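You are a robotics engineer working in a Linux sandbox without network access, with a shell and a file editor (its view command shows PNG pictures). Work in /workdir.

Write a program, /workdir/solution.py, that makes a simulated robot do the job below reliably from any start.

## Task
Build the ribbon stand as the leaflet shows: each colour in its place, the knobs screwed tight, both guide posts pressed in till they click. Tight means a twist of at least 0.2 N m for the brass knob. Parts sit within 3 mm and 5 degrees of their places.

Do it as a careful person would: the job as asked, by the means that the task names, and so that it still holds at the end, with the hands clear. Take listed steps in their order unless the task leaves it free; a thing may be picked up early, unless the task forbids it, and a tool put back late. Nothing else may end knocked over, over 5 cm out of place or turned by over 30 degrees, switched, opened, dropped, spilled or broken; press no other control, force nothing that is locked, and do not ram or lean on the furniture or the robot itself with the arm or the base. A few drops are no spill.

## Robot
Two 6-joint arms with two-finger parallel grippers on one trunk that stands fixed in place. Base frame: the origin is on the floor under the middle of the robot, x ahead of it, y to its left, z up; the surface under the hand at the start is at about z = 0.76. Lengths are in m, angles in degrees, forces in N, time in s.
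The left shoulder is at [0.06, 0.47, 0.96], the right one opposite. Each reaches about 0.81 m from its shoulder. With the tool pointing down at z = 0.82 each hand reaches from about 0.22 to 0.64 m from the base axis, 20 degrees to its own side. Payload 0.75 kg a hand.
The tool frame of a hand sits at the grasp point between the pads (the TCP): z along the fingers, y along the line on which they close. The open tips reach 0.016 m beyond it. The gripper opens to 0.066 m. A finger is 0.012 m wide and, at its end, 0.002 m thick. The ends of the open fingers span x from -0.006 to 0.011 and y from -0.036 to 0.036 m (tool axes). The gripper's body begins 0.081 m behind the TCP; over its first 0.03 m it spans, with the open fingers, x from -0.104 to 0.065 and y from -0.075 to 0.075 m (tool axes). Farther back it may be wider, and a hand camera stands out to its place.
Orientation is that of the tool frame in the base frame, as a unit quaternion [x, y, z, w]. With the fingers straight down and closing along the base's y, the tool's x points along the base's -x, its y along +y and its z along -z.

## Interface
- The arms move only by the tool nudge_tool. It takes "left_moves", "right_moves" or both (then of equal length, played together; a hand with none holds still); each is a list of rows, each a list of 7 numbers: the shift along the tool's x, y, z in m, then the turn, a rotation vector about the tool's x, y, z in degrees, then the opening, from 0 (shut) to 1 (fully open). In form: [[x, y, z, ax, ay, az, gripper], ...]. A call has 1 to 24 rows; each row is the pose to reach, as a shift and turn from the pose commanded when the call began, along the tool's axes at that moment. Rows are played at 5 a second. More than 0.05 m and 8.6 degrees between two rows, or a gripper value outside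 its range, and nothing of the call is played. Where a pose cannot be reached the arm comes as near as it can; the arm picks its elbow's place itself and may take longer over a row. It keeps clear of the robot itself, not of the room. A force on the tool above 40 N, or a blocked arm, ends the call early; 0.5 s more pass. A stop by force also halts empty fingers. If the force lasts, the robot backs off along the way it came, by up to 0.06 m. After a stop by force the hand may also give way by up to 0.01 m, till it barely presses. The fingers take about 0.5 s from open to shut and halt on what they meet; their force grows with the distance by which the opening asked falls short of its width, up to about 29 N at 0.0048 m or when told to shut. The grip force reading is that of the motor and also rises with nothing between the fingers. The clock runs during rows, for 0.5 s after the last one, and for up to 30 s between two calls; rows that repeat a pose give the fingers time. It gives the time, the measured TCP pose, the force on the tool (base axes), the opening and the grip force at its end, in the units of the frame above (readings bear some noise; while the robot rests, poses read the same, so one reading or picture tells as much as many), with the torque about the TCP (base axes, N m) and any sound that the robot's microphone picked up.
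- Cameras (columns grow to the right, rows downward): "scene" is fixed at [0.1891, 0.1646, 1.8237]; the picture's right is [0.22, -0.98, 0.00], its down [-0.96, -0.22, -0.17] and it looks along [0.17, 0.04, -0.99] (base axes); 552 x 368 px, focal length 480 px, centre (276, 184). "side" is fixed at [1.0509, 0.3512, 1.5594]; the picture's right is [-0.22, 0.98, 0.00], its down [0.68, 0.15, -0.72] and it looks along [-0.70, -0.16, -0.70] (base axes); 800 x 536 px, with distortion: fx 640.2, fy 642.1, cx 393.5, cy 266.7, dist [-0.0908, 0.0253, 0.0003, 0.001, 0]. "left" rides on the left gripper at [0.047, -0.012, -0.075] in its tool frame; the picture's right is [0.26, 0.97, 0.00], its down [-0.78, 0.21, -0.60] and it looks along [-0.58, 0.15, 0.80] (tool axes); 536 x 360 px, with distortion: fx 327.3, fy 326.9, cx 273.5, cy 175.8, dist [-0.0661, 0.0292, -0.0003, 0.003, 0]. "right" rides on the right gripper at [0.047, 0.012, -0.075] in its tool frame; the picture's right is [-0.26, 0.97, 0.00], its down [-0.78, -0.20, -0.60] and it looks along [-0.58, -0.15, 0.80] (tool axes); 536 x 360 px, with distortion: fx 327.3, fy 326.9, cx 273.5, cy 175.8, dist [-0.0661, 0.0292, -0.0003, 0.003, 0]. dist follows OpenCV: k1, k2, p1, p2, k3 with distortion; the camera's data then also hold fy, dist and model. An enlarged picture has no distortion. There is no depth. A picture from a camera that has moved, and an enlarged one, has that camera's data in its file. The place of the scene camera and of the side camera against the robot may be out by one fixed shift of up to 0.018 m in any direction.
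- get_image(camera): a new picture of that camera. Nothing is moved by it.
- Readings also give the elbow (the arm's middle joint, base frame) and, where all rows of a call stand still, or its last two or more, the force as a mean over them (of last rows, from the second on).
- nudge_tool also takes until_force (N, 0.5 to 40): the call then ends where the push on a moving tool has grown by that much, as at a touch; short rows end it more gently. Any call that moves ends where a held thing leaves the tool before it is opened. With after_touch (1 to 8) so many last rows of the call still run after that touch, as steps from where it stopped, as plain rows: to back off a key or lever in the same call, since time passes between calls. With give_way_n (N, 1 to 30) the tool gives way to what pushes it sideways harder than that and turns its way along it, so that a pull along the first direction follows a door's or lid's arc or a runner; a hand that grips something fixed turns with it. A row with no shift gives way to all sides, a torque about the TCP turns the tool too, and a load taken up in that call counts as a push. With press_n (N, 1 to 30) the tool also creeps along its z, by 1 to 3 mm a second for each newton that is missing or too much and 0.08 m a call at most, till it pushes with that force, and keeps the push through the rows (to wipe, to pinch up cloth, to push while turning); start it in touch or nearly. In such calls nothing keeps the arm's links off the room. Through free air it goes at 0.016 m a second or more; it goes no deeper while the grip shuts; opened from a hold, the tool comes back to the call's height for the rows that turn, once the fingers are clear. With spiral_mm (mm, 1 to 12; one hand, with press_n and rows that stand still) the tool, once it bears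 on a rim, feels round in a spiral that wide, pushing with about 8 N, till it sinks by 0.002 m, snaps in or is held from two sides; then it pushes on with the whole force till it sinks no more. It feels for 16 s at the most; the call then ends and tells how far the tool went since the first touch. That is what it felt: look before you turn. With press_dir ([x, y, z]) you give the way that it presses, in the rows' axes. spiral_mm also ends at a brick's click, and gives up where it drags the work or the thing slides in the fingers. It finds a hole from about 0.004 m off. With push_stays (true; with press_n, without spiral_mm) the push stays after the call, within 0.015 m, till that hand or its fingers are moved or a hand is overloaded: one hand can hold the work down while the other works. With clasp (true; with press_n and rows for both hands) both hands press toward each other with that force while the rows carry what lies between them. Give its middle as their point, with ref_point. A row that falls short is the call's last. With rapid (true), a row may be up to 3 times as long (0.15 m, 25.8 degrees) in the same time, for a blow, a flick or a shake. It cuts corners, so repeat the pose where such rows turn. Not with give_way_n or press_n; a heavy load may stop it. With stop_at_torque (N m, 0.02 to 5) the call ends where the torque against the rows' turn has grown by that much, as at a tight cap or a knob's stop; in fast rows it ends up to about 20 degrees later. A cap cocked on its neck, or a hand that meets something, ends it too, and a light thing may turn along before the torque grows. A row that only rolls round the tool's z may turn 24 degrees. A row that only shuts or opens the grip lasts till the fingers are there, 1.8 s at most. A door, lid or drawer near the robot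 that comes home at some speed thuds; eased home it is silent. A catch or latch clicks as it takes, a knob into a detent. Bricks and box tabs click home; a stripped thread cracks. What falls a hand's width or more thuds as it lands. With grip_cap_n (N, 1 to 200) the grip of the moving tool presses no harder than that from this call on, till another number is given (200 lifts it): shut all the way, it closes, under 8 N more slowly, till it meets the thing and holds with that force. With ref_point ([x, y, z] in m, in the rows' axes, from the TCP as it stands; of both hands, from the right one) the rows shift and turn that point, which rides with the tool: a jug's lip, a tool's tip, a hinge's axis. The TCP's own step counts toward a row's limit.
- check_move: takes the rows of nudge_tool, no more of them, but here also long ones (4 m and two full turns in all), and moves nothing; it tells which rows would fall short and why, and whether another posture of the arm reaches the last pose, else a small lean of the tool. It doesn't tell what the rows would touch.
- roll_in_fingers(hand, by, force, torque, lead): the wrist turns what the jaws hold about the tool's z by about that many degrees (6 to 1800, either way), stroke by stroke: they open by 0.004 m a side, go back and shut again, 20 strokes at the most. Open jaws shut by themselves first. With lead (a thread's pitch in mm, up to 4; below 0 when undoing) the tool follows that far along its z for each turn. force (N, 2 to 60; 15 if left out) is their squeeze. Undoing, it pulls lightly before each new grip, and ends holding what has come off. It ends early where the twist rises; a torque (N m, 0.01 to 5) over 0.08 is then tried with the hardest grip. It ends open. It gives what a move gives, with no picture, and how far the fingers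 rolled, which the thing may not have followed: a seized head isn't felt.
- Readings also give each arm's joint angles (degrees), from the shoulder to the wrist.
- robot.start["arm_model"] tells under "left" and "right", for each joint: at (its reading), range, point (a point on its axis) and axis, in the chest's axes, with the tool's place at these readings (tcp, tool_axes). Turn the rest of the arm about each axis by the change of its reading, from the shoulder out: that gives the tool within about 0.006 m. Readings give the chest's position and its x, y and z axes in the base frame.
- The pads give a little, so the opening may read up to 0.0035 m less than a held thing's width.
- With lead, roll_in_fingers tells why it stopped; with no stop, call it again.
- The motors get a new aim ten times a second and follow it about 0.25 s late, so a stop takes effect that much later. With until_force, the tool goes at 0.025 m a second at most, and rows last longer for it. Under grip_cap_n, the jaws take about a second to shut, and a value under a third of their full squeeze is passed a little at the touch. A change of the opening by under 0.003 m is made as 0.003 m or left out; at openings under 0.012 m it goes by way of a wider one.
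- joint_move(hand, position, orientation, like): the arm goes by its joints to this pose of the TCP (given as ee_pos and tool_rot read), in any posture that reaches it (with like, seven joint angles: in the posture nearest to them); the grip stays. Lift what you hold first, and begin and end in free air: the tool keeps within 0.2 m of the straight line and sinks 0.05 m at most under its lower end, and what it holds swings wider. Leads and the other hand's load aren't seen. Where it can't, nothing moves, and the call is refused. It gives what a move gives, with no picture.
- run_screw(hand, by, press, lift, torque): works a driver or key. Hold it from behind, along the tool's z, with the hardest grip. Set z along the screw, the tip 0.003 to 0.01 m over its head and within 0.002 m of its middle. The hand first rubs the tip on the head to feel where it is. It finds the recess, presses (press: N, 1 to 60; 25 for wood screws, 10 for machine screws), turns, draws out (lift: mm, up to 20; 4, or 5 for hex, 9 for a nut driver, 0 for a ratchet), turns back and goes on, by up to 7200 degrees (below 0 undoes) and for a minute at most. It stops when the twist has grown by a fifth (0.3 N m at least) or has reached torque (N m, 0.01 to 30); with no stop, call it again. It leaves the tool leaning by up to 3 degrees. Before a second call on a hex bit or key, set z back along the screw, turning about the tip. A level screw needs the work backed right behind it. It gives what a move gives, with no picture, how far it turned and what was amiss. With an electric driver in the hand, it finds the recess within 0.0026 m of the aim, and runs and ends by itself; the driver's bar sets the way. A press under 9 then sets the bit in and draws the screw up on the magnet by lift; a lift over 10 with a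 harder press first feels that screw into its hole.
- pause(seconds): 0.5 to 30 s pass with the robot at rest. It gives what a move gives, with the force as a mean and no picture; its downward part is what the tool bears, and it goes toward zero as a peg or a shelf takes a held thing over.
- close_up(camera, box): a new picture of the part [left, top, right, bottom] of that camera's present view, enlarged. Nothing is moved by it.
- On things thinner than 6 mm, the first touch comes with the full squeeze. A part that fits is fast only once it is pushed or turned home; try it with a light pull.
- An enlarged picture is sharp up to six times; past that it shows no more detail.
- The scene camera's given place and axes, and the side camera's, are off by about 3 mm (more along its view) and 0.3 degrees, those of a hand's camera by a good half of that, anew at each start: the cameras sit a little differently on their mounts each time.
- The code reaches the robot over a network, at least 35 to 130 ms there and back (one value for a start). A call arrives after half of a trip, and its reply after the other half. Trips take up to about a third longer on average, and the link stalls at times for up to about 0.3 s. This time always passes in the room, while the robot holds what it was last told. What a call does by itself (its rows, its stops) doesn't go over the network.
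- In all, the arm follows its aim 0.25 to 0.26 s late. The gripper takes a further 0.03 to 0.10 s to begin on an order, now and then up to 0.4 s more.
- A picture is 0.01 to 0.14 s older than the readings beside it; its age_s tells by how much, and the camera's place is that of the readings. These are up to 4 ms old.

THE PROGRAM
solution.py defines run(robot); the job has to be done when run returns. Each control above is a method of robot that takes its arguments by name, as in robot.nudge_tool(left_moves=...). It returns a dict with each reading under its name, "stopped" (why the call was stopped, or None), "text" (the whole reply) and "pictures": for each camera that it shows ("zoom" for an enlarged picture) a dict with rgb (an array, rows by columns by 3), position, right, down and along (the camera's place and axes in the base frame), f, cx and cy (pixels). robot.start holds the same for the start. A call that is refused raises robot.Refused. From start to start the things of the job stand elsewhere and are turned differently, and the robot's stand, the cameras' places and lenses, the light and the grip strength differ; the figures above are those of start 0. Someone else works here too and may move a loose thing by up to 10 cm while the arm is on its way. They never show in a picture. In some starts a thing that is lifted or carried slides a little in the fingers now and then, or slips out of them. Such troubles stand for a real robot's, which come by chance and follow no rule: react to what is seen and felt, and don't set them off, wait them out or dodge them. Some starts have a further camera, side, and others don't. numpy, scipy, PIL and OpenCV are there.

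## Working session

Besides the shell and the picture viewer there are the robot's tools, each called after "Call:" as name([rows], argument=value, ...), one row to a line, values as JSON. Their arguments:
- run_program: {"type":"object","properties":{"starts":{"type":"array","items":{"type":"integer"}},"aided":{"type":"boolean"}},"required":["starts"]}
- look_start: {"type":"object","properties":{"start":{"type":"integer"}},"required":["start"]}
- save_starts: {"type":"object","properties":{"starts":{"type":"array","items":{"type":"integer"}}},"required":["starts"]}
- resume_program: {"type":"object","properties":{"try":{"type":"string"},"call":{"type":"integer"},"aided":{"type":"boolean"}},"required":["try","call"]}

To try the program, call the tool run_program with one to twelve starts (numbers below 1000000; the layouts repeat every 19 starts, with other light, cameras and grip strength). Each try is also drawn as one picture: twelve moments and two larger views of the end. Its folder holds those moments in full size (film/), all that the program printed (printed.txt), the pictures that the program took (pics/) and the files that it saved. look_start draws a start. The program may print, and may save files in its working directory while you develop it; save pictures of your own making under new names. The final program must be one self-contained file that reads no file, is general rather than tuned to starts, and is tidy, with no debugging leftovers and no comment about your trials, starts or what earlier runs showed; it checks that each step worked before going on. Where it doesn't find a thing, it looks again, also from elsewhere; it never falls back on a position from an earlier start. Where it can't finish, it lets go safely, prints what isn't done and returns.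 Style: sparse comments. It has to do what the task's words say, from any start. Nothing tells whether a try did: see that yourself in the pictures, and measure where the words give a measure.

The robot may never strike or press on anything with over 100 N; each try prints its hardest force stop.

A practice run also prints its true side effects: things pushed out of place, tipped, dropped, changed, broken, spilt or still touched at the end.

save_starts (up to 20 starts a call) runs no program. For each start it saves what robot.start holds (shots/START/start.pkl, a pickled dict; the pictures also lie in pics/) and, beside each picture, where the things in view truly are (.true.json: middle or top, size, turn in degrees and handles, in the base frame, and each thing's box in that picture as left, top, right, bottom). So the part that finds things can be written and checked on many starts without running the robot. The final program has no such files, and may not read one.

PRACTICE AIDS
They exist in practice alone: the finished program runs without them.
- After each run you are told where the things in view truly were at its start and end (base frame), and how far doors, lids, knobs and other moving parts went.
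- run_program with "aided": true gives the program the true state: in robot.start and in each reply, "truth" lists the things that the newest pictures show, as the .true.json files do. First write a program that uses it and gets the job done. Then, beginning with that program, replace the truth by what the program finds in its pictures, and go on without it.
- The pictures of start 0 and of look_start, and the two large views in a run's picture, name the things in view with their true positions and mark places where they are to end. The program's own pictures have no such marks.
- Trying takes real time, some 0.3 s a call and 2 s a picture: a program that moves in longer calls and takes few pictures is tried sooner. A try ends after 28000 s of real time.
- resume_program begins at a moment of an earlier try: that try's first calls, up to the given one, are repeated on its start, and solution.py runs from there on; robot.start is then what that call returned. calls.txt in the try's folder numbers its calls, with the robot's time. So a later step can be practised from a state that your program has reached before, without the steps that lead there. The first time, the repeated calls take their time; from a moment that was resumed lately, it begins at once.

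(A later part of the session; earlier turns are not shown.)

Call:
run_program(starts=[13])

```text
start 13: the program ran to its end; ended at 2 s after 11 calls; force stops 0; side effects: none; picture: runs/003_start13/film.png
truly, at the start (base frame, m): ribbon stand base middle [0.472, 0.291, 0.808], turned 25.0 degrees; spacer ring middle [0.507, 0.806, 0.765], turned 127.0 degrees; wide red reel middle [0.342, 0.627, 0.782], turned 0.0 degrees; narrow white reel middle [0.559, 0.125, 0.776], turned -175.0 degrees; spacer ring middle [0.425, 0.713, 0.773], turned 33.0 degrees; wide yellow reel middle [0.363, 0.487, 0.782], turned 7.0 degrees; narrow purple reel middle [0.372, 0.106, 0.776], turned -93.0 degrees; spacer ring middle [0.486, 0.478, 0.771], turned 14.0 degrees; wide green reel middle [0.338, 0.758, 0.782], turned 37.0 degrees; narrow blue reel middle [0.452, 0.101, 0.776], turned -93.0 degrees; top bar middle [0.494, 0.625, 0.781], turned -90.0 degrees; brass knob middle [0.395, 0.038, 0.778], turned 172.0 degrees; brass knob middle [0.525, -0.053, 0.778], turned -18.0 degrees; brass knob middle [0.515, -0.004, 0.778], turned 96.0 degrees; guide post middle [0.46, -0.005, 0.776], turned -168.0 degrees; guide post middle [0.515, 0.071, 0.776], turned -136.0 degrees
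truly, at the end (base frame, m): ribbon stand base middle [0.472, 0.291, 0.808], turned 25.0 degrees; spacer ring middle [0.507, 0.806, 0.765], turned 127.0 degrees; wide red reel middle [0.342, 0.627, 0.782], turned 0.0 degrees; narrow white reel middle [0.559, 0.125, 0.776], turned -175.0 degrees; spacer ring middle [0.425, 0.713, 0.773], turned 33.0 degrees; wide yellow reel middle [0.363, 0.487, 0.782], turned 7.0 degrees; narrow purple reel middle [0.372, 0.106, 0.776], turned -93.0 degrees; spacer ring middle [0.486, 0.478, 0.771], turned 14.0 degrees; wide green reel middle [0.338, 0.758, 0.782], turned 37.0 degrees; narrow blue reel middle [0.452, 0.101, 0.776], turned -93.0 degrees; top bar middle [0.494, 0.625, 0.781], turned -90.0 degrees; brass knob middle [0.395, 0.038, 0.778], turned 172.0 degrees; brass knob middle [0.525, -0.053, 0.778], turned -18.0 degrees; brass knob middle [0.515, -0.004, 0.778], turned 96.0 degrees; guide post middle [0.46, -0.005, 0.776], turned -168.0 degrees; guide post middle [0.515, 0.071, 0.776], turned -136.0 degrees
time_s: 1.4
left_ee_pos: [0.3033, 0.5496, 1.0445]
left_tool_rot: [0.002, 1.0, -0.005, -0.01]
left_contact_force: [8.9, 2.5, 3.6]
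left_ft_torque: [-0.03, -0.08, 0.03]
left_width: 0.0659
left_grip_force: 0.1
left_joint angles: [-18.2, -18.5, 0.0, 112.2, 0.1, 87.7, -18.4]
left_elbow: [0.023, 0.4581, 1.2632]
right_ee_pos: [0.3464, -0.0701, 0.9784]
right_tool_rot: [-0.001, 1.0, -0.005, -0.005]
right_contact_force: [1.4, 2.4, 1.4]
right_ft_torque: [-0.23, 0.09, 0.02]
right_width: 0.0659
right_grip_force: 0.0
right_joint angles: [54.3, 28.4, 0.0, 64.9, 0.1, 87.5, 54.2]
right_elbow: [0.174, -0.311, 1.1951]
chest position: [0.0001, 0.0, 0.9599]
chest axes: [[1.0, 0.0001, 0.0], [-0.0001, 1.0, 0.0], [0.0, 0.0, 1.0]]
```

```bash
cd /workdir; ls runs/003_start13/pics; cat > work/mont.py <<'E'
import sys, cv2, numpy as np
def mont(files,out,cols=3,size=None,scale=1):
    ims=[cv2.imread(f) if isinstance(f,str) else f for f in files]
    if size is None: size=(int(ims[0].shape[1]*scale),int(ims[0].shape[0]*scale))
    ims=[cv2.resize(i,size,interpolation=cv2.INTER_AREA if i.shape[1]>size[0] else cv2.INTER_CUBIC) for i in ims]
    for f,i in zip(files,ims):
        if isinstance(f,str): cv2.putText(i,f.split('/')[-1][:-4],(4,14),0,0.45,(0,255,255),1)
    while len(ims)%cols: ims.append(np.zeros_like(ims[0]))
    cv2.imwrite(out,np.vstack([np.hstack(ims[r:r+cols]) for r in range(0,len(ims),cols)]))
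if __name__=='__main__':
    mont(sys.argv[4:],sys.argv[1],int(sys.argv[2]),scale=float(sys.argv[3]))
E
python3 work/mont.py work/a.png 2 1.5 runs/003_start13/pics/00[3-6]_zoom.png;  python3 work/mont.py work/b.png 2 1.3 runs/003_start13/pics/00[27-9]_zoom.png
```

```text
000_left.json
000_left.png
000_right.json
000_right.png
000_scene.json
000_scene.png
000_side.json
000_side.png
002_scene.json
002_scene.png
003_zoom.json
003_zoom.png
004_zoom.json
004_zoom.png
005_zoom.json
005_zoom.png
006_zoom.json
006_zoom.png
007_zoom.json
007_zoom.png
008_zoom.json
008_zoom.png
009_zoom.json
009_zoom.png
010_zoom.json
010_zoom.png
011_zoom.json
011_zoom.png
```

View /workdir/work/a.png

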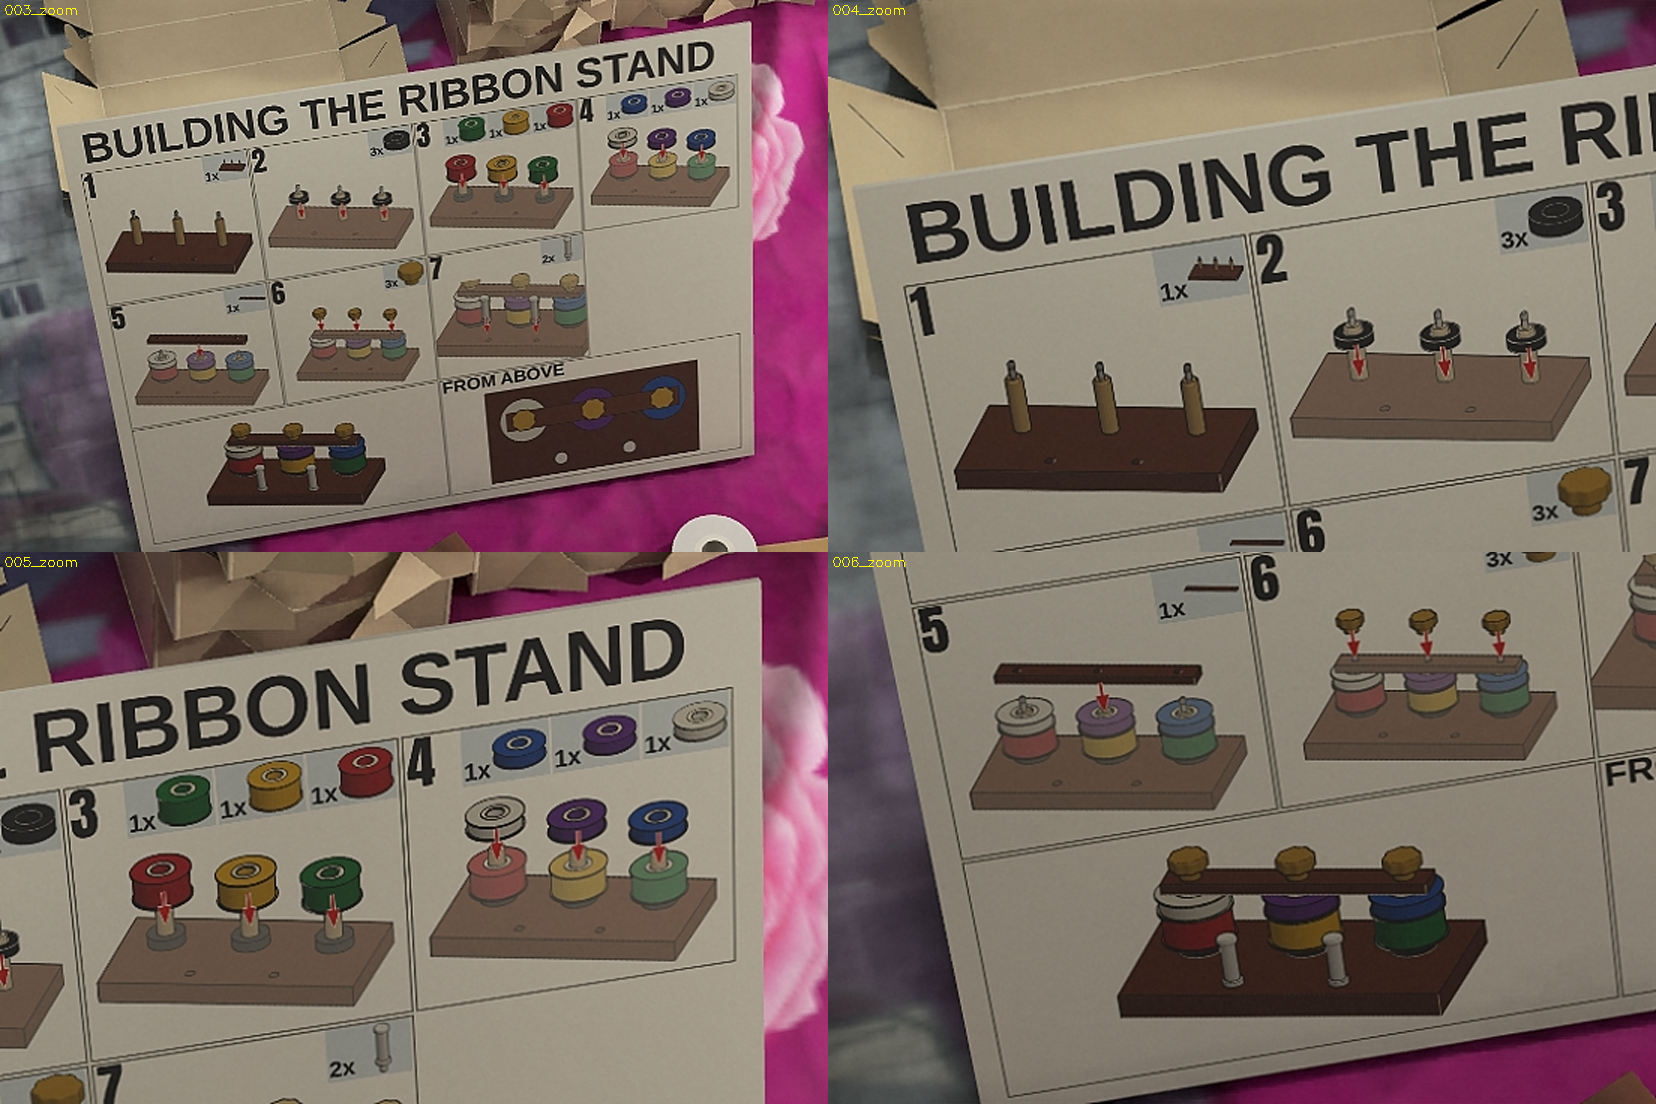

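View /workdir/work/b.png

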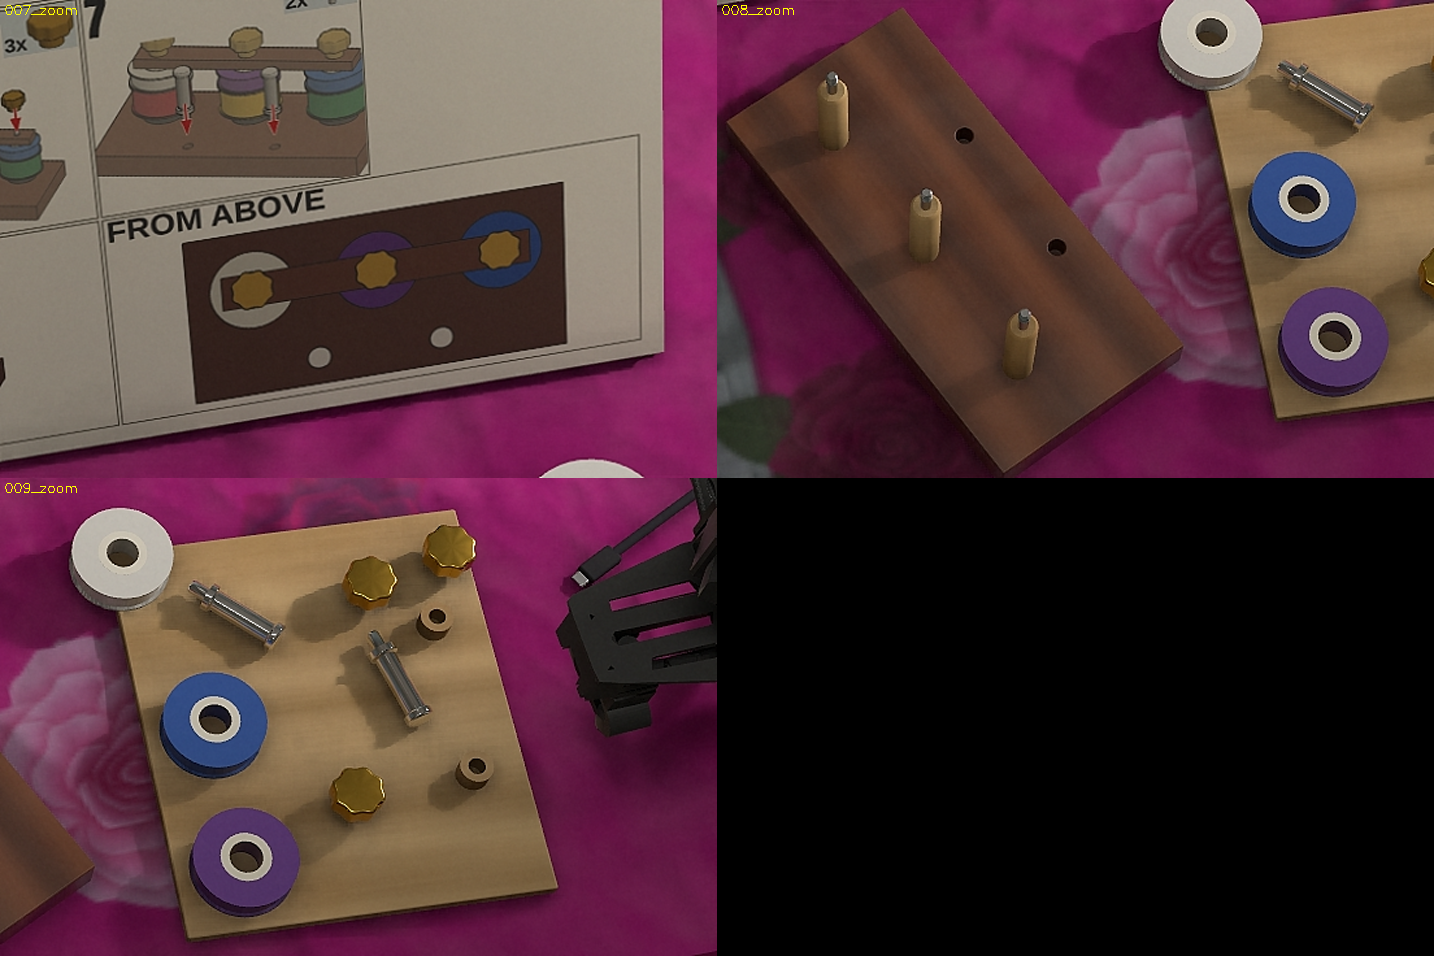

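```bash
cd /workdir; cat > solution.py <<'E'
import numpy as np, cv2, time, os, sys
from scipy.spatial.transform import Rotation as Rot
def run(robot):
    print(os.getcwd(), sys.version, os.cpu_count())
    print([a for a in dir(robot) if not a.startswith('_')])
    t=time.time()
    r = robot.joint_move(hand="left", position=[0.35,0.3,0.98], orientation=[0,1,0,0])
    print(time.time()-t, r.keys()); t=time.time()
    r = robot.nudge_tool(left_moves=[[0,0,0.01,0,0,0,1]])
    print(time.time()-t, r.keys(), list(r['pictures'].keys())); t=time.time()
    print(r['text']); print(r.get('truth'))
    print(type(r['pictures']), [type(v) for v in r['pictures'].values()])
    for i in range(10):
        r = robot.nudge_tool(left_moves=[[0,0.001,0,0,0,0,1]])
        print(round(time.time()-t,2), r['time_s'], r['left_ee_pos'], r['left_tool_rot'], r['left_contact_force']); t=time.time()
    for i in range(10):
        r = robot.nudge_tool(left_moves=[[0,-0.001,0,0,0,0,1]])
        print(round(time.time()-t,2), r['time_s'], r['left_ee_pos'], r['left_tool_rot'], r['left_contact_force']); t=time.time()
    r=robot.get_image(camera='left')
    print(time.time()-t, r.keys()); t=time.time()
    print(r.get('truth'))
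    r=robot.close_up(camera='left',box=[134,90,402,270])
    print(time.time()-t, r.keys(), r['text']); t=time.time()
    print({k:(v if k!='rgb' else v.shape) for k,v in r['pictures']['zoom'].items()})
    r=robot.check_move(left_moves=[[0,0.5,0,0,0,0,1],[-0.5,0.5,0,0,0,0,1]])
    print(time.time()-t, r); t=time.time()
    r=robot.pause(seconds=0.5)
    print(time.time()-t, r); t=time.time()
E
```

```text
(no output)
```

Call:
run_program(starts=[13], aided=true)

```text
start 13: the program ran to its end; ended at 18 s after 26 calls; force stops 0; side effects: none; picture: runs/004_start13/film.png
truly, at the start (base frame, m): ribbon stand base middle [0.472, 0.291, 0.808], turned 25.0 degrees; spacer ring middle [0.507, 0.806, 0.765], turned 127.0 degrees; wide red reel middle [0.342, 0.627, 0.782], turned 0.0 degrees; narrow white reel middle [0.559, 0.125, 0.776], turned -175.0 degrees; spacer ring middle [0.425, 0.713, 0.773], turned 33.0 degrees; wide yellow reel middle [0.363, 0.487, 0.782], turned 7.0 degrees; narrow purple reel middle [0.372, 0.106, 0.776], turned -93.0 degrees; spacer ring middle [0.486, 0.478, 0.771], turned 14.0 degrees; wide green reel middle [0.338, 0.758, 0.782], turned 37.0 degrees; narrow blue reel middle [0.452, 0.101, 0.776], turned -93.0 degrees; top bar middle [0.494, 0.625, 0.781], turned -90.0 degrees; brass knob middle [0.395, 0.038, 0.778], turned 172.0 degrees; brass knob middle [0.525, -0.053, 0.778], turned -18.0 degrees; brass knob middle [0.515, -0.004, 0.778], turned 96.0 degrees; guide post middle [0.46, -0.005, 0.776], turned -168.0 degrees; guide post middle [0.515, 0.071, 0.776], turned -136.0 degrees
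truly, at the end (base frame, m): ribbon stand base middle [0.472, 0.291, 0.808], turned 25.0 degrees; spacer ring middle [0.507, 0.806, 0.765], turned 127.0 degrees; wide red reel middle [0.342, 0.627, 0.782], turned 0.0 degrees; narrow white reel middle [0.559, 0.125, 0.776], turned -175.0 degrees; spacer ring middle [0.425, 0.713, 0.773], turned 33.0 degrees; wide yellow reel middle [0.363, 0.487, 0.782], turned 7.0 degrees; narrow purple reel middle [0.372, 0.106, 0.776], turned -93.0 degrees; spacer ring middle [0.486, 0.478, 0.771], turned 14.0 degrees; wide green reel middle [0.338, 0.758, 0.782], turned 37.0 degrees; narrow blue reel middle [0.452, 0.101, 0.776], turned -93.0 degrees; top bar middle [0.494, 0.625, 0.781], turned -90.0 degrees; brass knob middle [0.395, 0.038, 0.778], turned 172.0 degrees; brass knob middle [0.525, -0.053, 0.778], turned -18.0 degrees; brass knob middle [0.515, -0.004, 0.778], turned 96.0 degrees; guide post middle [0.46, -0.005, 0.776], turned -168.0 degrees; guide post middle [0.515, 0.071, 0.776], turned -136.0 degrees
'right_elbow': [0.1741, -0.312, 1.1961], 'chest position': [0.0001, 0.0, 0.9599], 'chest axes': [[1.0, 0.0, 0.0], [0.0, 1.0, 0.0], [0.0, 0.0, 1.0]], 'truth': [{'name': 'ribbon stand base', 'centre': [0.472, 0.291, 0.808], 'size': [0.25, 0.12, 0.096], 'yaw': 25.0, 'tilt': 0, 'foot_top_z': [0.76, 0.856]}, {'name': 'spacer ring', 'centre': [0.507, 0.806, 0.765], 'size': [0.036, 0.036, 0.011], 'yaw': 127.0, 'tilt': 0, 'foot_top_z': [0.76, 0.771]}, {'name': 'wide red reel', 'centre': [0.342, 0.627, 0.782], 'size': [0.056, 0.056, 0.029], 'yaw': 0.0, 'tilt': 0, 'foot_top_z': [0.768, 0.797]}, {'name': 'narrow white reel', 'centre': [0.559, 0.125, 0.776], 'size': [0.056, 0.056, 0.016], 'yaw': -175.0, 'tilt': 0, 'foot_top_z':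 [0.768, 0.784]}, {'name': 'spacer ring', 'centre': [0.425, 0.713, 0.773], 'size': [0.036, 0.036, 0.011], 'yaw': 33.0, 'tilt': 0, 'foot_top_z': [0.768, 0.779]}, {'name': 'wide yellow reel', 'centre': [0.363, 0.487, 0.782], 'size': [0.056, 0.056, 0.029], 'yaw': 7.0, 'tilt': 0, 'foot_top_z': [0.768, 0.797]}, {'name': 'narrow purple reel', 'centre': [0.372, 0.106, 0.776], 'size': [0.056, 0.056, 0.016], 'yaw': -93.0, 'tilt': 0, 'foot_top_z': [0.768, 0.784]}, {'name': 'spacer ring', 'centre': [0.486, 0.478, 0.771], 'size': [0.036, 0.036, 0.011], 'yaw': 14.0, 'tilt': 21, 'foot_top_z': [0.758, 0.784]}, {'name': 'wide green reel', 'centre': [0.338, 0.758, 0.782], 'size': [0.056, 0.056, 0.029], 'yaw': 37.0, 'tilt': 0, 'foot_top_z': [0.768, 0.797]}, {'name': 'narrow blue reel', 'centre': [0.452, 0.101, 0.776], 'size': [0.056, 0.056, 0.016], 'yaw': -93.0, 'tilt': 0, 'foot_top_z': [0.768, 0.784]}, {'name': 'top bar', 'centre': [0.494, 0.625, 0.781], 'size': [0.204, 0.024, 0.01], 'yaw': -90.0, 'tilt': 0, 'foot_top_z': [0.776, 0.786]}, {'name': 'brass knob', 'centre': [0.395, 0.038, 0.778], 'size': [0.028, 0.028, 0.021], 'yaw': 172.0, 'tilt': 0, 'foot_top_z': [0.768, 0.789]}, {'name': 'brass knob', 'centre': [0.525, -0.053, 0.778], 'size': [0.028, 0.028, 0.021], 'yaw': -18.0, 'tilt': 0, 'foot_top_z': [0.768, 0.789]}, {'name': 'brass knob', 'centre': [0.515, -0.004, 0.778], 'size': [0.028, 0.028, 0.021], 'yaw': 96.0, 'tilt': 0, 'foot_top_z': [0.768, 0.789]}, {'name': 'guide post', 'centre': [0.46, -0.005, 0.776], 'size': [0.016, 0.016, 0.057], 'yaw': -168.0, 'tilt': 90, 'foot_top_z': [0.768, 0.784]}, {'name': 'guide post', 'centre': [0.515, 0.071, 0.776], 'size': [0.016, 0.016, 0.057], 'yaw': -136.0, 'tilt': 90, 'foot_top_z': [0.768, 0.784]}], 'pictures': {}}
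```

```bash
cd /workdir; ls runs/004*/pics | wc -l
```

```text
12
```

```bash
cd /workdir; cut -c1-420 runs/004*/printed.txt; ls runs/004*/pics
```

```text
/workdir/runs/004_start13 3.13.15 (main, Aug  5 2026, 12:25:43) [GCC 15.3.0] 2
['Refused', 'start']
0.5673823356628418 dict_keys(['stopped', 'text', 'time_s', 'left_ee_pos', 'left_tool_rot', 'left_contact_force', 'left_ft_torque', 'left_width', 'left_grip_force', 'left_joint angles', 'left_elbow', 'right_ee_pos', 'right_tool_rot', 'right_contact_force', 'right_ft_torque', 'right_width', 'right_grip_force', 'right_joint angles', 'right_elbow', 'chest position', 'chest axes', 'truth', 'pictures'])
0.29995155334472656 dict_keys(['stopped', 'text', 'time_s', 'left_ee_pos', 'left_tool_rot', 'left_contact_force', 'left_ft_torque', 'left_width', 'left_grip_force', 'left_joint angles', 'left_elbow', 'right_ee_pos', 'right_tool_rot', 'right_contact_force', 'right_ft_torque', 'right_width', 'right_grip_force', 'right_joint angles', 'right_elbow', "left joints allow a turn about the tool's z of", 'chest position', 'che
time_s: 1.9
left_ee_pos: [0.3508, 0.3008, 0.965]
left_tool_rot: [0.0, 1.0, 0.007, -0.009]
left_contact_force: [5.4, -3.3, 2.9]
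left_ft_torque: [0.12, 0.19, -0.04]
left_width: 0.0659
left_grip_force: 0.1
left_joint angles: [30.3, -0.5, 0.0, 109.2, -0.2, 72.6, 30.3]
left_elbow: [0.109, 0.4411, 1.2612]
right_ee_pos: [0.3464, -0.0701, 0.9783]
right_tool_rot: [-0.001, 1.0, -0.005, -0.005]
right_contact_force: [3.2, 3.8, 1.1]
right_ft_torque: [-0.2, 0.12, -0.01]
right_width: 0.0659
right_grip_force: 0.0
right_joint angles: [54.3, 28.4, 0.0, 64.9, 0.1, 87.5, 54.2]
right_elbow: [0.174, -0.311, 1.1951]
left joints allow a turn about the tool's z of: [200.0, -140.0]
chest position: [0.0001, 0.0, 0.9599]
chest axes: [[1.0, 0.0, 0.0], [0.0, 1.0, 0.0], [0.0, 0.0, 1.0]]
[{'name': 'ribbon stand base', 'centre': [0.472, 0.291, 0.808], 'size': [0.25, 0.12, 0.096], 'yaw': 25.0, 'tilt': 0, 'foot_top_z': [0.76, 0.856]}, {'name': 'spacer ring', 'centre': [0.507, 0.806, 0.765], 'size': [0.036, 0.036, 0.011], 'yaw': 127.0, 'tilt': 0, 'foot_top_z': [0.76, 0.771]}, {'name': 'wide red reel', 'centre': [0.342, 0.627, 0.782], 'size': [0.056, 0.056, 0.029], 'yaw': 0.0, 'tilt': 0, 'foot_top_z': [0.
<class 'dict'> []
0.27 2.7 [0.3502, 0.3013, 0.9635] [0.0, 1.0, 0.008, -0.009] [7.0, -4.0, 3.4]
0.27 3.4 [0.35, 0.3014, 0.9633] [0.0, 1.0, 0.008, -0.009] [6.5, -3.6, 1.9]
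0.29 4.2 [0.35, 0.3019, 0.9628] [-0.001, 1.0, 0.008, -0.01] [6.9, -4.6, 2.1]
0.27 4.9 [0.3497, 0.3034, 0.962] [-0.002, 1.0, 0.009, -0.011] [7.6, -4.9, 0.8]
0.24 5.7 [0.3499, 0.3038, 0.962] [-0.002, 1.0, 0.009, -0.011] [6.4, -4.3, 0.5]
0.39 6.5 [0.35, 0.3051, 0.9614] [-0.001, 1.0, 0.009, -0.012] [8.2, -5.1, 1.7]
0.28 7.2 [0.3498, 0.3054, 0.9612] [-0.001, 1.0, 0.009, -0.012] [7.0, -5.7, 1.1]
0.29 8.0 [0.3502, 0.3067, 0.961] [-0.001, 1.0, 0.01, -0.013] [9.0, -5.5, 1.6]
0.28 8.7 [0.3494, 0.3072, 0.9603] [-0.001, 1.0, 0.01, -0.014] [8.8, -4.7, 1.5]
0.27 9.5 [0.349, 0.3085, 0.9599] [-0.001, 1.0, 0.011, -0.015] [8.9, -5.7, 1.4]
0.26 10.2 [0.3489, 0.3086, 0.9599] [-0.001, 1.0, 0.011, -0.015] [7.4, -4.4, -0.7]
0.29 11.0 [0.3488, 0.3086, 0.9599] [-0.001, 1.0, 0.011, -0.015] [7.0, -3.5, 1.5]
0.41 11.9 [0.3485, 0.3082, 0.9599] [0.0, 1.0, 0.011, -0.015] [3.9, -1.1, -0.4]
0.23 12.7 [0.3483, 0.3078, 0.9598] [0.0, 1.0, 0.01, -0.015] [1.4, 0.3, -2.8]
0.25 13.4 [0.348, 0.3067, 0.9602] [0.0, 1.0, 0.01, -0.015] [-1.5, 0.6, -3.0]
0.25 14.2 [0.3473, 0.3056, 0.9603] [0.0, 1.0, 0.01, -0.014] [-0.8, 0.3, -2.8]
0.28 14.9 [0.3471, 0.3049, 0.9605] [0.0, 1.0, 0.01, -0.014] [0.2, 0.4, -1.8]
0.24 15.7 [0.3465, 0.3035, 0.9605] [-0.001, 1.0, 0.01, -0.013] [-3.4, 2.9, -2.9]
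0.24 16.4 [0.3467, 0.3033, 0.9607] [0.0, 1.0, 0.01, -0.013] [-3.0, 1.8, -4.1]
0.4 17.3 [0.3467, 0.3025, 0.961] [-0.001, 1.0, 0.009, -0.012] [-3.3, 2.8, -3.7]
0.39728617668151855 dict_keys(['stopped', 'text', 'taken', 'truth', 'pictures'])
[{'name': 'ribbon stand base', 'centre': [0.472, 0.291, 0.808], 'size': [0.25, 0.12, 0.096], 'yaw': 25.0, 'tilt': 0, 'foot_top_z': [0.76, 0.856]}, {'name': 'spacer ring', 'centre': [0.507, 0.806, 0.765], 'size': [0.036, 0.036, 0.011], 'yaw': 127.0, 'tilt': 0, 'foot_top_z': [0.76, 0.771]}, {'name': 'wide red reel', 'centre': [0.342, 0.627, 0.782], 'size': [0.056, 0.056, 0.029], 'yaw': 0.0, 'tilt': 0, 'foot_top_z': [0.
0.33753538131713867 dict_keys(['stopped', 'text', '1.95 times; it has an f, cx and cy of its own', 'truth', 'pictures']) 1.95 times; it has an f, cx and cy of its own
{'position': array([0.3   , 0.2884, 1.0375]), 'right': array([-0.2559,  0.9664,  0.0243]), 'down': array([0.7908, 0.1949, 0.5801]), 'along': array([ 0.5559,  0.1676, -0.8141]), 'f': 636.9, 'cx': 280.2, 'cy': 170.0, 'age_s': 0.046, 'rgb': (357, 536, 3)}
0.1303250789642334 {'stopped': None, 'text': 'left hand would fall short: row 2 (row 2: the arm is stretched; short by 0.326 m and 0.0 degrees; no clear posture reaches the last pose from here)', 'left hand would fall short': 'row 2 (row 2: the arm is stretched; short by 0.326 m and 0.0 degrees; no clear posture reaches the last pose from here)', 'truth': [{'name': 'ribbon stand base', 'centre': [0.472, 0.291, 0.808]
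0.30826735496520996 {'stopped': None, 'text': 'time_s: 18.4\nleft_ee_pos: [0.347, 0.3023, 0.9614]\nleft_tool_rot: [0.0, 1.0, 0.009, -0.012]\nleft_contact_force: [-3.8, 2.9, -3.0]\nleft_mean force: [-3.73, 2.62, -3.26]\nleft_ft_torque: [0.03, 0.03, -0.03]\nleft_width: 0.0659\nleft_grip_force: 0.0\nleft_joint angles: [30.4, -0.8, 0.0, 110.2, -0.2, 72.3, 30.4]\nleft_elbow: [0.108, 0.442, 1.2609]\nright_ee_pos: [0.3463, 
000_left.json
000_left.png
000_right.json
000_right.png
000_scene.json
000_scene.png
000_side.json
000_side.png
026_left.json
026_left.png
027_zoom.json
027_zoom.png
```

```bash
cd /workdir; cat > work/collect1.py <<'E'
import numpy as np, cv2, time, pickle
from scipy.spatial.transform import Rotation as Rot
def ori(yaw, tilt=0, az=0):
    R = Rot.from_euler('z', yaw, degrees=True) * Rot.from_quat([0,1,0,0])
    a = np.radians(az)
    return Rot.from_rotvec(np.radians(tilt)*np.array([np.sin(a), -np.cos(a), 0])) * R
def run(robot):
    log=[]
    def strip(r): return {k:v for k,v in r.items() if k not in('pictures','truth','text')}
    robot.joint_move(hand="left", position=[0.1,0.8,1.1], orientation=ori(60).as_quat().tolist())
    r=robot.joint_move(hand="right", position=[0.2,-0.6,1.1], orientation=ori(0).as_quat().tolist())
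    sc=robot.get_image(camera='scene')['pictures']['scene']
    log.append(('scene',strip(r),sc))
    def proj(p,P):
        d=np.array(P)-p['position']; z=d@p['along']
        return np.array([p['cx']+p['f']*(d@p['right'])/z, p['cy']+p['f']*(d@p['down'])/z])
    for cam in ('scene','side'):
        p=robot.get_image(camera=cam)['pictures'][cam]
        H,W=p['rgb'].shape[:2]
        for y in (-0.15,0.05,0.25,0.45,0.65):
            c=proj(p,[0.44,y,0.76]); w=75 if cam=='scene' else 100
            h=w*2/3
            c=np.clip(c,[w,h],[W-w,H-h])
            z=robot.close_up(camera=cam,box=[int(c[0]-w),int(c[1]-h),int(c[0]+w),int(c[1]+h)])['pictures']['zoom']
            log.append((cam+'zoom',strip(r),z))
    rng=np.random.default_rng(1)
    for hand,n in (('left',44),('right',20)):
        sh=np.array([0.06,0.47 if hand=='left' else -0.47])
        k=0
        while k<n:
            p=np.array([rng.uniform(0.28,0.5), rng.uniform(-0.02,0.72) if hand=='left' else rng.uniform(-0.25,0.02), rng.uniform(0.91,0.98)])
            d=p[:2]-sh; az=np.degrees(np.arctan2(d[1],d[0]))
            yaw=rng.uniform(-100,100); tilt=rng.choice([0,0,0,15,25])
            R=ori(yaw,tilt,az)
            w=p-R.apply([0,0,0.2])
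            if np.linalg.norm(w-[*sh,0.96])>0.595 or abs(yaw-az)>165: continue
            try:
                r=robot.joint_move(hand=hand,position=p.tolist(),orientation=R.as_quat().tolist())
            except robot.Refused as e:
                print('refused',e); continue
            r=robot.pause(seconds=0.5)
            s=strip(r); s['cmd']=(p,R.as_quat())
            log.append((hand,s,robot.get_image(camera=hand)['pictures'][hand])); k+=1
            if k%4==0:
                dlt=rng.normal(size=3); dlt*=0.012/np.linalg.norm(dlt)
                for sg in (1,-1):
                    robot.nudge_tool(**{hand+'_moves':[[*(sg*dlt),0,0,0,1]]*2})
                    r=robot.pause(seconds=0.5)
                    s=strip(r); s['cmd']=None
                    log.append((hand,s,robot.get_image(camera=hand)['pictures'][hand]))
        robot.joint_move(hand=hand, position=[0.2,0.6*np.sign(sh[1]),1.1], orientation=ori(0).as_quat().tolist())
    pickle.dump((robot.start['arm_model'],log),open('log.pkl','wb'))
E
cp work/collect1.py solution.py
```

```text
(no output)
```

Call:
run_program(starts=[13,0])

```text
start 13: the program ran to its end; ended at 275 s after 305 calls; force stops 0; side effects: none; picture: runs/005_start13/film.png
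truly, at the start (base frame, m): ribbon stand base middle [0.472, 0.291, 0.808], turned 25.0 degrees; spacer ring middle [0.507, 0.806, 0.765], turned 127.0 degrees; wide red reel middle [0.342, 0.627, 0.782], turned 0.0 degrees; narrow white reel middle [0.559, 0.125, 0.776], turned -175.0 degrees; spacer ring middle [0.425, 0.713, 0.773], turned 33.0 degrees; wide yellow reel middle [0.363, 0.487, 0.782], turned 7.0 degrees; narrow purple reel middle [0.372, 0.106, 0.776], turned -93.0 degrees; spacer ring middle [0.486, 0.478, 0.771], turned 14.0 degrees; wide green reel middle [0.338, 0.758, 0.782], turned 37.0 degrees; narrow blue reel middle [0.452, 0.101, 0.776], turned -93.0 degrees; top bar middle [0.494, 0.625, 0.781], turned -90.0 degrees; brass knob middle [0.395, 0.038, 0.778], turned 172.0 degrees; brass knob middle [0.525, -0.053, 0.778], turned -18.0 degrees; brass knob middle [0.515, -0.004, 0.778], turned 96.0 degrees; guide post middle [0.46, -0.005, 0.776], turned -168.0 degrees; guide post middle [0.515, 0.071, 0.776], turned -136.0 degrees
truly, at the end (base frame, m): ribbon stand base middle [0.472, 0.291, 0.808], turned 25.0 degrees; spacer ring middle [0.507, 0.806, 0.765], turned 127.0 degrees; wide red reel middle [0.342, 0.627, 0.782], turned 0.0 degrees; narrow white reel middle [0.559, 0.125, 0.776], turned -175.0 degrees; spacer ring middle [0.425, 0.713, 0.773], turned 33.0 degrees; wide yellow reel middle [0.363, 0.487, 0.782], turned 7.0 degrees; narrow purple reel middle [0.372, 0.106, 0.776], turned -93.0 degrees; spacer ring middle [0.486, 0.478, 0.771], turned 14.0 degrees; wide green reel middle [0.338, 0.758, 0.782], turned 37.0 degrees; narrow blue reel middle [0.452, 0.101, 0.776], turned -93.0 degrees; top bar middle [0.494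, 0.625, 0.781], turned -90.0 degrees; brass knob middle [0.395, 0.038, 0.778], turned 172.0 degrees; brass knob middle [0.525, -0.053, 0.778], turned -18.0 degrees; brass knob middle [0.515, -0.004, 0.778], turned 96.0 degrees; guide post middle [0.46, -0.005, 0.776], turned -168.0 degrees; guide post middle [0.515, 0.071, 0.776], turned -136.0 degrees

start 0: the program ran to its end; ended at 285 s after 305 calls; force stops 0; side effects: none; picture: runs/005_start0/film.png
truly, at the start (base frame, m): ribbon stand base middle [0.463, 0.147, 0.808], turned -10.0 degrees; spacer ring middle [0.454, 0.573, 0.773], turned -92.0 degrees; wide red reel middle [0.378, 0.485, 0.782], turned -92.0 degrees; narrow white reel middle [0.527, -0.033, 0.776], turned 90.0 degrees; spacer ring middle [0.375, 0.558, 0.773], turned -1.0 degrees; wide yellow reel middle [0.376, 0.395, 0.782], turned -92.0 degrees; narrow purple reel middle [0.348, -0.069, 0.776], turned -81.0 degrees; spacer ring middle [0.438, 0.346, 0.773], turned 91.0 degrees; wide green reel middle [0.37, 0.622, 0.782], turned 78.0 degrees; narrow blue reel middle [0.438, -0.026, 0.776], turned -14.0 degrees; top bar middle [0.508, 0.481, 0.781], turned -92.0 degrees; brass knob middle [0.361, -0.146, 0.778], turned -81.0 degrees; brass knob middle [0.403, -0.123, 0.778], turned 26.0 degrees; brass knob middle [0.493, -0.16, 0.778], turned 132.0 degrees; guide post middle [0.448, -0.124, 0.776], turned 0.0 degrees; guide post middle [0.333, -0.198, 0.774], turned -171.0 degrees
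truly, at the end (base frame, m): ribbon stand base middle [0.463, 0.147, 0.808], turned -10.0 degrees; spacer ring middle [0.454, 0.573, 0.773], turned -92.0 degrees; wide red reel middle [0.378, 0.485, 0.782], turned -92.0 degrees; narrow white reel middle [0.527, -0.033, 0.776], turned 90.0 degrees; spacer ring middle [0.375, 0.558, 0.773], turned -1.0 degrees; wide yellow reel middle [0.376, 0.395, 0.782], turned -92.0 degrees; narrow purple reel middle [0.348, -0.069, 0.776], turned -81.0 degrees; spacer ring middle [0.438, 0.346, 0.773], turned 91.0 degrees; wide green reel middle [0.37, 0.622, 0.782], turned 78.0 degrees; narrow blue reel middle [0.438, -0.026, 0.776], turned -14.0 degrees; top bar middle [0.508, 0.481, 0.781], turned -92.0 degrees; brass knob middle [0.361, -0.146, 0.778], turned -81.0 degrees; brass knob middle [0.403, -0.123, 0.778], turned 26.0 degrees; brass knob middle [0.493, -0.16, 0.778], turned 132.0 degrees; guide post middle [0.448, -0.124, 0.776], turned 0.0 degrees; guide post middle [0.333, -0.198, 0.774], turned -171.0 degrees
```

```bash
cd /workdir; ls runs; ls runs/005*
```

```text
002_start14
003_start13
004_start13
005_start0
005_start13
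runs/005_start0:
calls.txt
film
film.png
log.pkl
pics
printed.txt
solution.py

runs/005_start13:
calls.txt
film
film.png
log.pkl
pics
printed.txt
solution.py
```

```bash
cd /workdir; df -h . | tail -1; du -sh runs/005_start13; python3 - <<'E'
import pickle,cv2,sys
sys.path.insert(0,'work')
from mont import mont
am,log=pickle.load(open('runs/005_start13/log.pkl','rb'))
ims=[p['rgb'][:,:,::-1].copy() for k,s,p in log if k=='left'][::5][:12]
mont(ims,'work/a.png',3)
E
```

```text
/dev/vda        252G  1.7G   80G   3% /
98M	runs/005_start13
```

View /workdir/work/a.png

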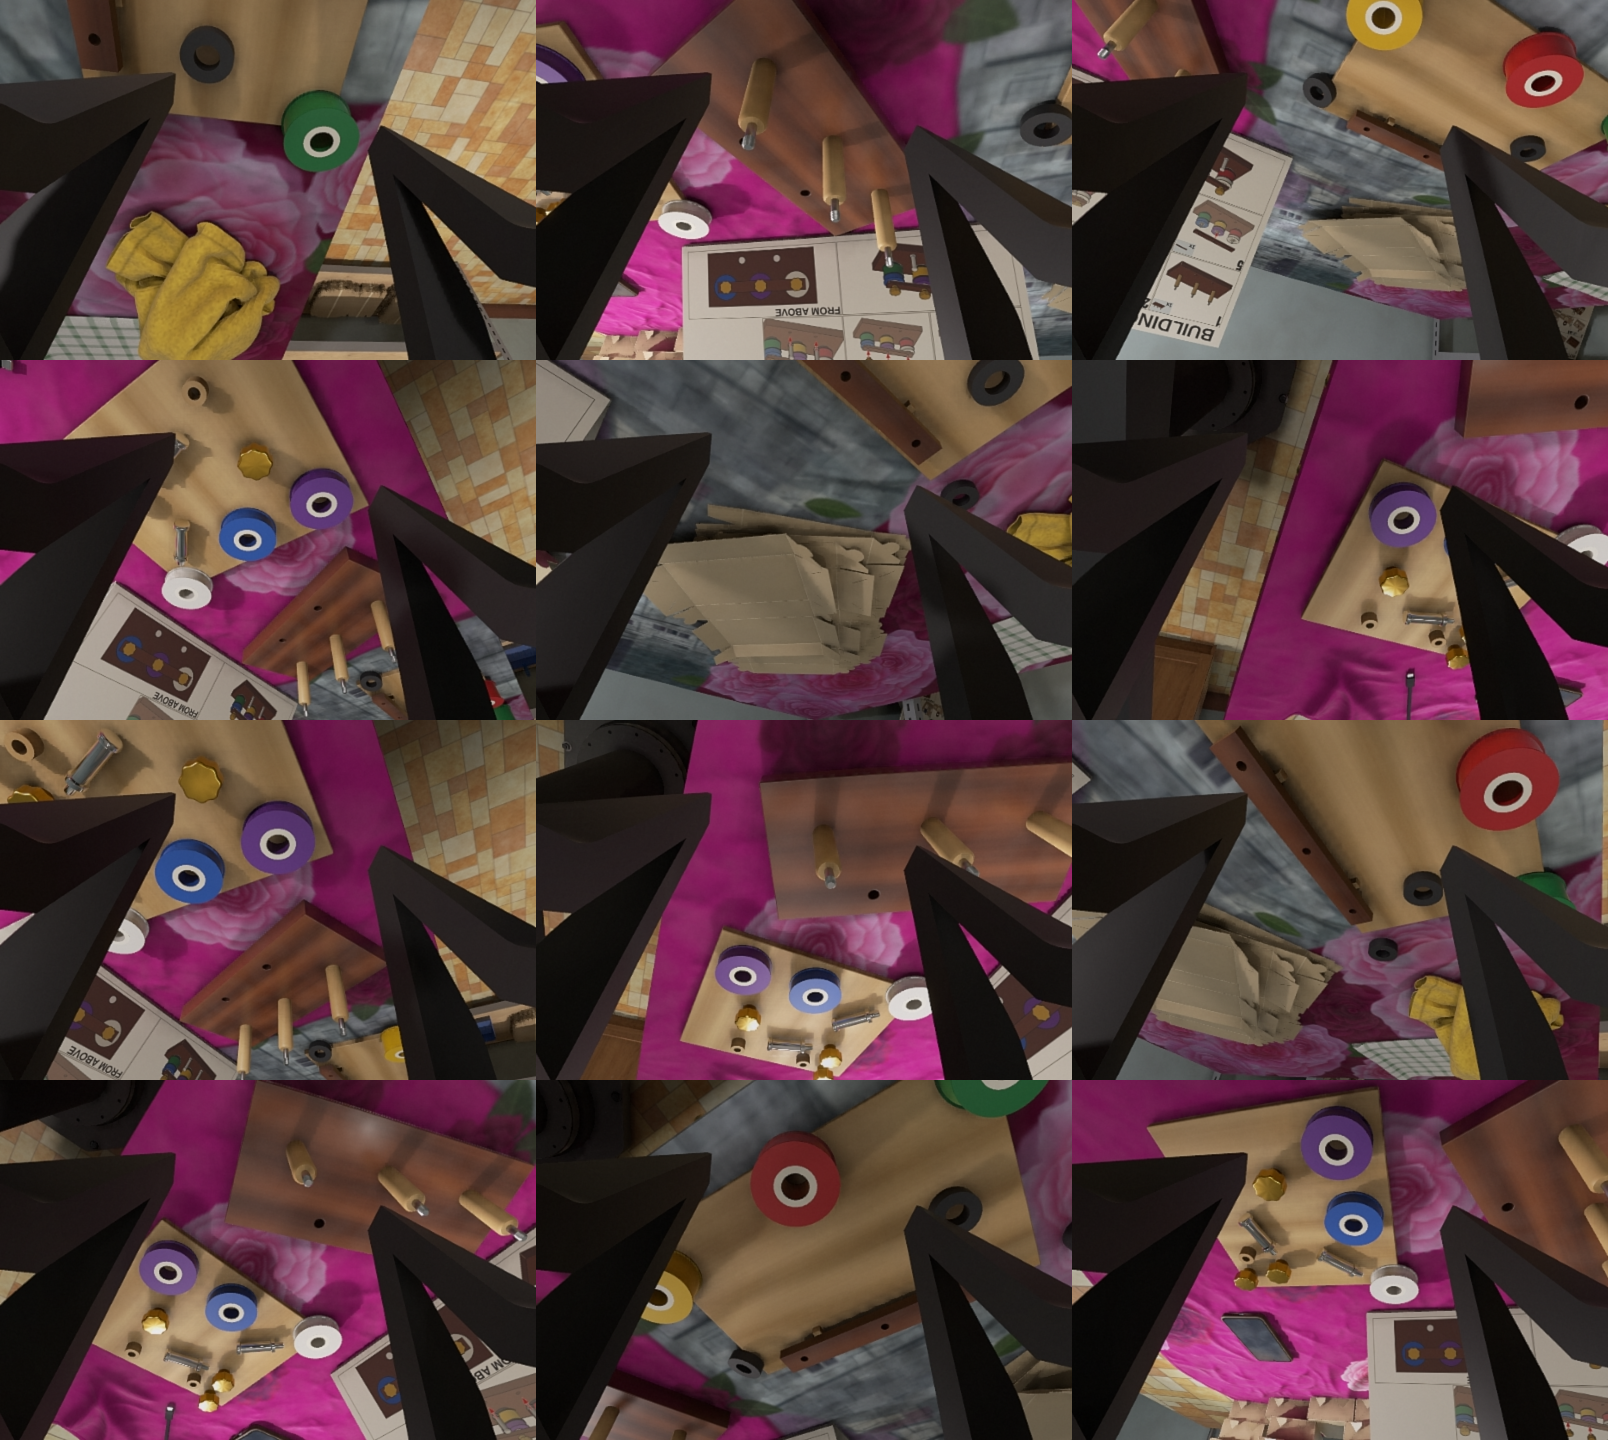

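```bash
cd /workdir; cat > work/cam.py <<'E'
import numpy as np, cv2
from scipy.spatial.transform import Rotation as Rot
class Cam:
    def __init__(s,p,R=None,t=None):
        s.p=p; s.rgb=p.get('rgb')
        if R is None:
            R=np.array([p['right'],p['down'],p['along']],float).T
            u,_,vt=np.linalg.svd(R); R=u@vt
        s.R=R; s.t=np.array(p['position'],float) if t is None else t
        s.K=np.array([[p['f'],0,p['cx']],[0,p.get('fy',p['f']),p['cy']],[0,0,1.]])
        s.d=np.array(p.get('dist',[0]*5),float)
    def proj(s,P,off=-0.5):
        Q=(np.asarray(P,float)-s.t)@s.R
        z=np.maximum(Q[...,2],1e-3); x=Q[...,0]/z; y=Q[...,1]/z
        r2=np.minimum(x*x+y*y,4); k1,k2,p1,p2,k3=s.d
        g=1+k1*r2+k2*r2*r2
        xd=x*g+2*p1*x*y+p2*(r2+2*x*x); yd=y*g+p1*(r2+2*y*y)+2*p2*x*y
        return np.stack([s.K[0,0]*xd+s.K[0,2]+off,s.K[1,1]*yd+s.K[1,2]+off],-1)
    def norm(s,uv,off=-0.5):
        uv=np.asarray(uv,float).reshape(-1,1,2)-off
        return cv2.undistortPointsIter(uv,s.K,s.d,None,None,(3,30,1e-9)).reshape(-1,2)
    def ray(s,uv):
        n=s.norm(uv); return np.c_[n,np.ones(len(n))]@s.R.T
    def onz(s,uv,z):
        r=s.ray(uv); return s.t+r*((z-s.t[2])/r[:,2])[:,None]
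    def ortho(s,x0,y0,nx,ny,res,z,img=None):
        # rows: x, cols: y
        X,Y=np.meshgrid(x0+res*np.arange(nx),y0+res*np.arange(ny),indexing='ij')
        uv=s.proj(np.stack([X,Y,np.full_like(X,z)],-1)).astype(np.float32)
        img=s.rgb if img is None else img
        return cv2.remap(img,uv[...,0],uv[...,1],cv2.INTER_LINEAR)
E
cat > work/sfm.py <<'E'
import pickle,sys,cv2,numpy as np
sys.path.insert(0,'work')
from cam import *
run=sys.argv[1]
am,log=pickle.load(open(f'runs/{run}/log.pkl','rb'))
# finger masks
masks={}
for h in('left','right'):
    st=np.stack([cv2.cvtColor(p['rgb'],cv2.COLOR_RGB2GRAY) for k,s,p in log if k==h]).astype(float)
    m=(np.percentile(st,85,axis=0)<62).astype(np.uint8)
    m=cv2.morphologyEx(m,cv2.MORPH_CLOSE,np.ones((15,15)))
    m=cv2.dilate(m,np.ones((9,9)))
    masks[h]=1-m
cv2.imwrite('work/a.png',np.hstack([masks['left'],masks['right']])*255)
sift=cv2.SIFT_create(contrastThreshold=0.012,nfeatures=4000)
res=0.0007
x0,y0,nx,ny=0.2,-0.4,int(0.65/res),int(1.45/res)
feats=[]
for i,(k,s,p) in enumerate(log):
    if k=='scene': feats.append(None); continue
    c=Cam(p)
    m=masks.get(k,np.ones(p['rgb'].shape[:2],np.uint8))*255
    o=c.ortho(x0,y0,nx,ny,res,0.76); om=c.ortho(x0,y0,nx,ny,res,0.76,m.astype(np.uint8))
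    om=cv2.erode((om>250).astype(np.uint8),np.ones((13,13)))
    ys,xs=np.nonzero(om); a,b,cc,d=ys.min(),ys.max(),xs.min(),xs.max()
    g=cv2.cvtColor(o[a:b,cc:d],cv2.COLOR_RGB2GRAY).astype(np.float32)
    g=np.log(g+15); g=g-cv2.GaussianBlur(g,(0,0),25); g=np.clip(128+g*260,0,255).astype(np.uint8)
    kp,de=sift.detectAndCompute(g,om[a:b,cc:d])
    pt=np.array([q.pt for q in kp]); P=np.c_[x0+res*(pt[:,1]+a),y0+res*(pt[:,0]+cc),np.full(len(pt),0.76)]
    de=np.sqrt(de/de.sum(1,keepdims=True))
    feats.append((P,c.proj(P),de.astype(np.float32)))
pairs=[]
for i in range(len(log)):
    if feats[i] is None: continue
    for j in range(i+1,len(log)):
        A,B=feats[i],feats[j]
        lo=np.maximum(A[0].min(0),B[0].min(0))-0.03; hi=np.minimum(A[0].max(0),B[0].max(0))+0.03
        ia=np.nonzero(((A[0]>lo)&(A[0]<hi)).all(1))[0]; ib=np.nonzero(((B[0]>lo)&(B[0]<hi)).all(1))[0]
        if len(ia)<20 or len(ib)<20: continue
        S=A[2][ia]@B[2][ib].T
        b=S.argmax(1); s1=S[np.arange(len(ia)),b]; mut=S.argmax(0)[b]==np.arange(len(ia))
        S[np.arange(len(ia)),b]=0; s2=S.max(1)
        ok=mut&(np.sqrt(np.maximum(2-2*s1,0))<0.8*np.sqrt(2-2*s2))&(np.linalg.norm(A[0][ia]-B[0][ib[b]],axis=1)<0.09)
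        if ok.sum()<12: continue
        a_,b_=ia[ok],ib[b[ok]]
        H,inl=cv2.findHomography(A[0][a_,:2]*1000,B[0][b_,:2]*1000,cv2.RANSAC,4.0)
        if H is None or inl.sum()<12: continue
        inl=inl.ravel()>0
        pairs.append((i,j,a_[inl],b_[inl]))
print(len(pairs),sum(len(p[2]) for p in pairs))
pickle.dump(([None if f is None else f[:2] for f in feats],pairs),open(f'work/match_{run}.pkl','wb'))
E
time python3 work/sfm.py 005_start13;  python3 work/sfm.py 005_start0
```

```text
1445 87768
1629 121971
real	0m45.746s
user	0m53.678s
sys	0m7.337s
```

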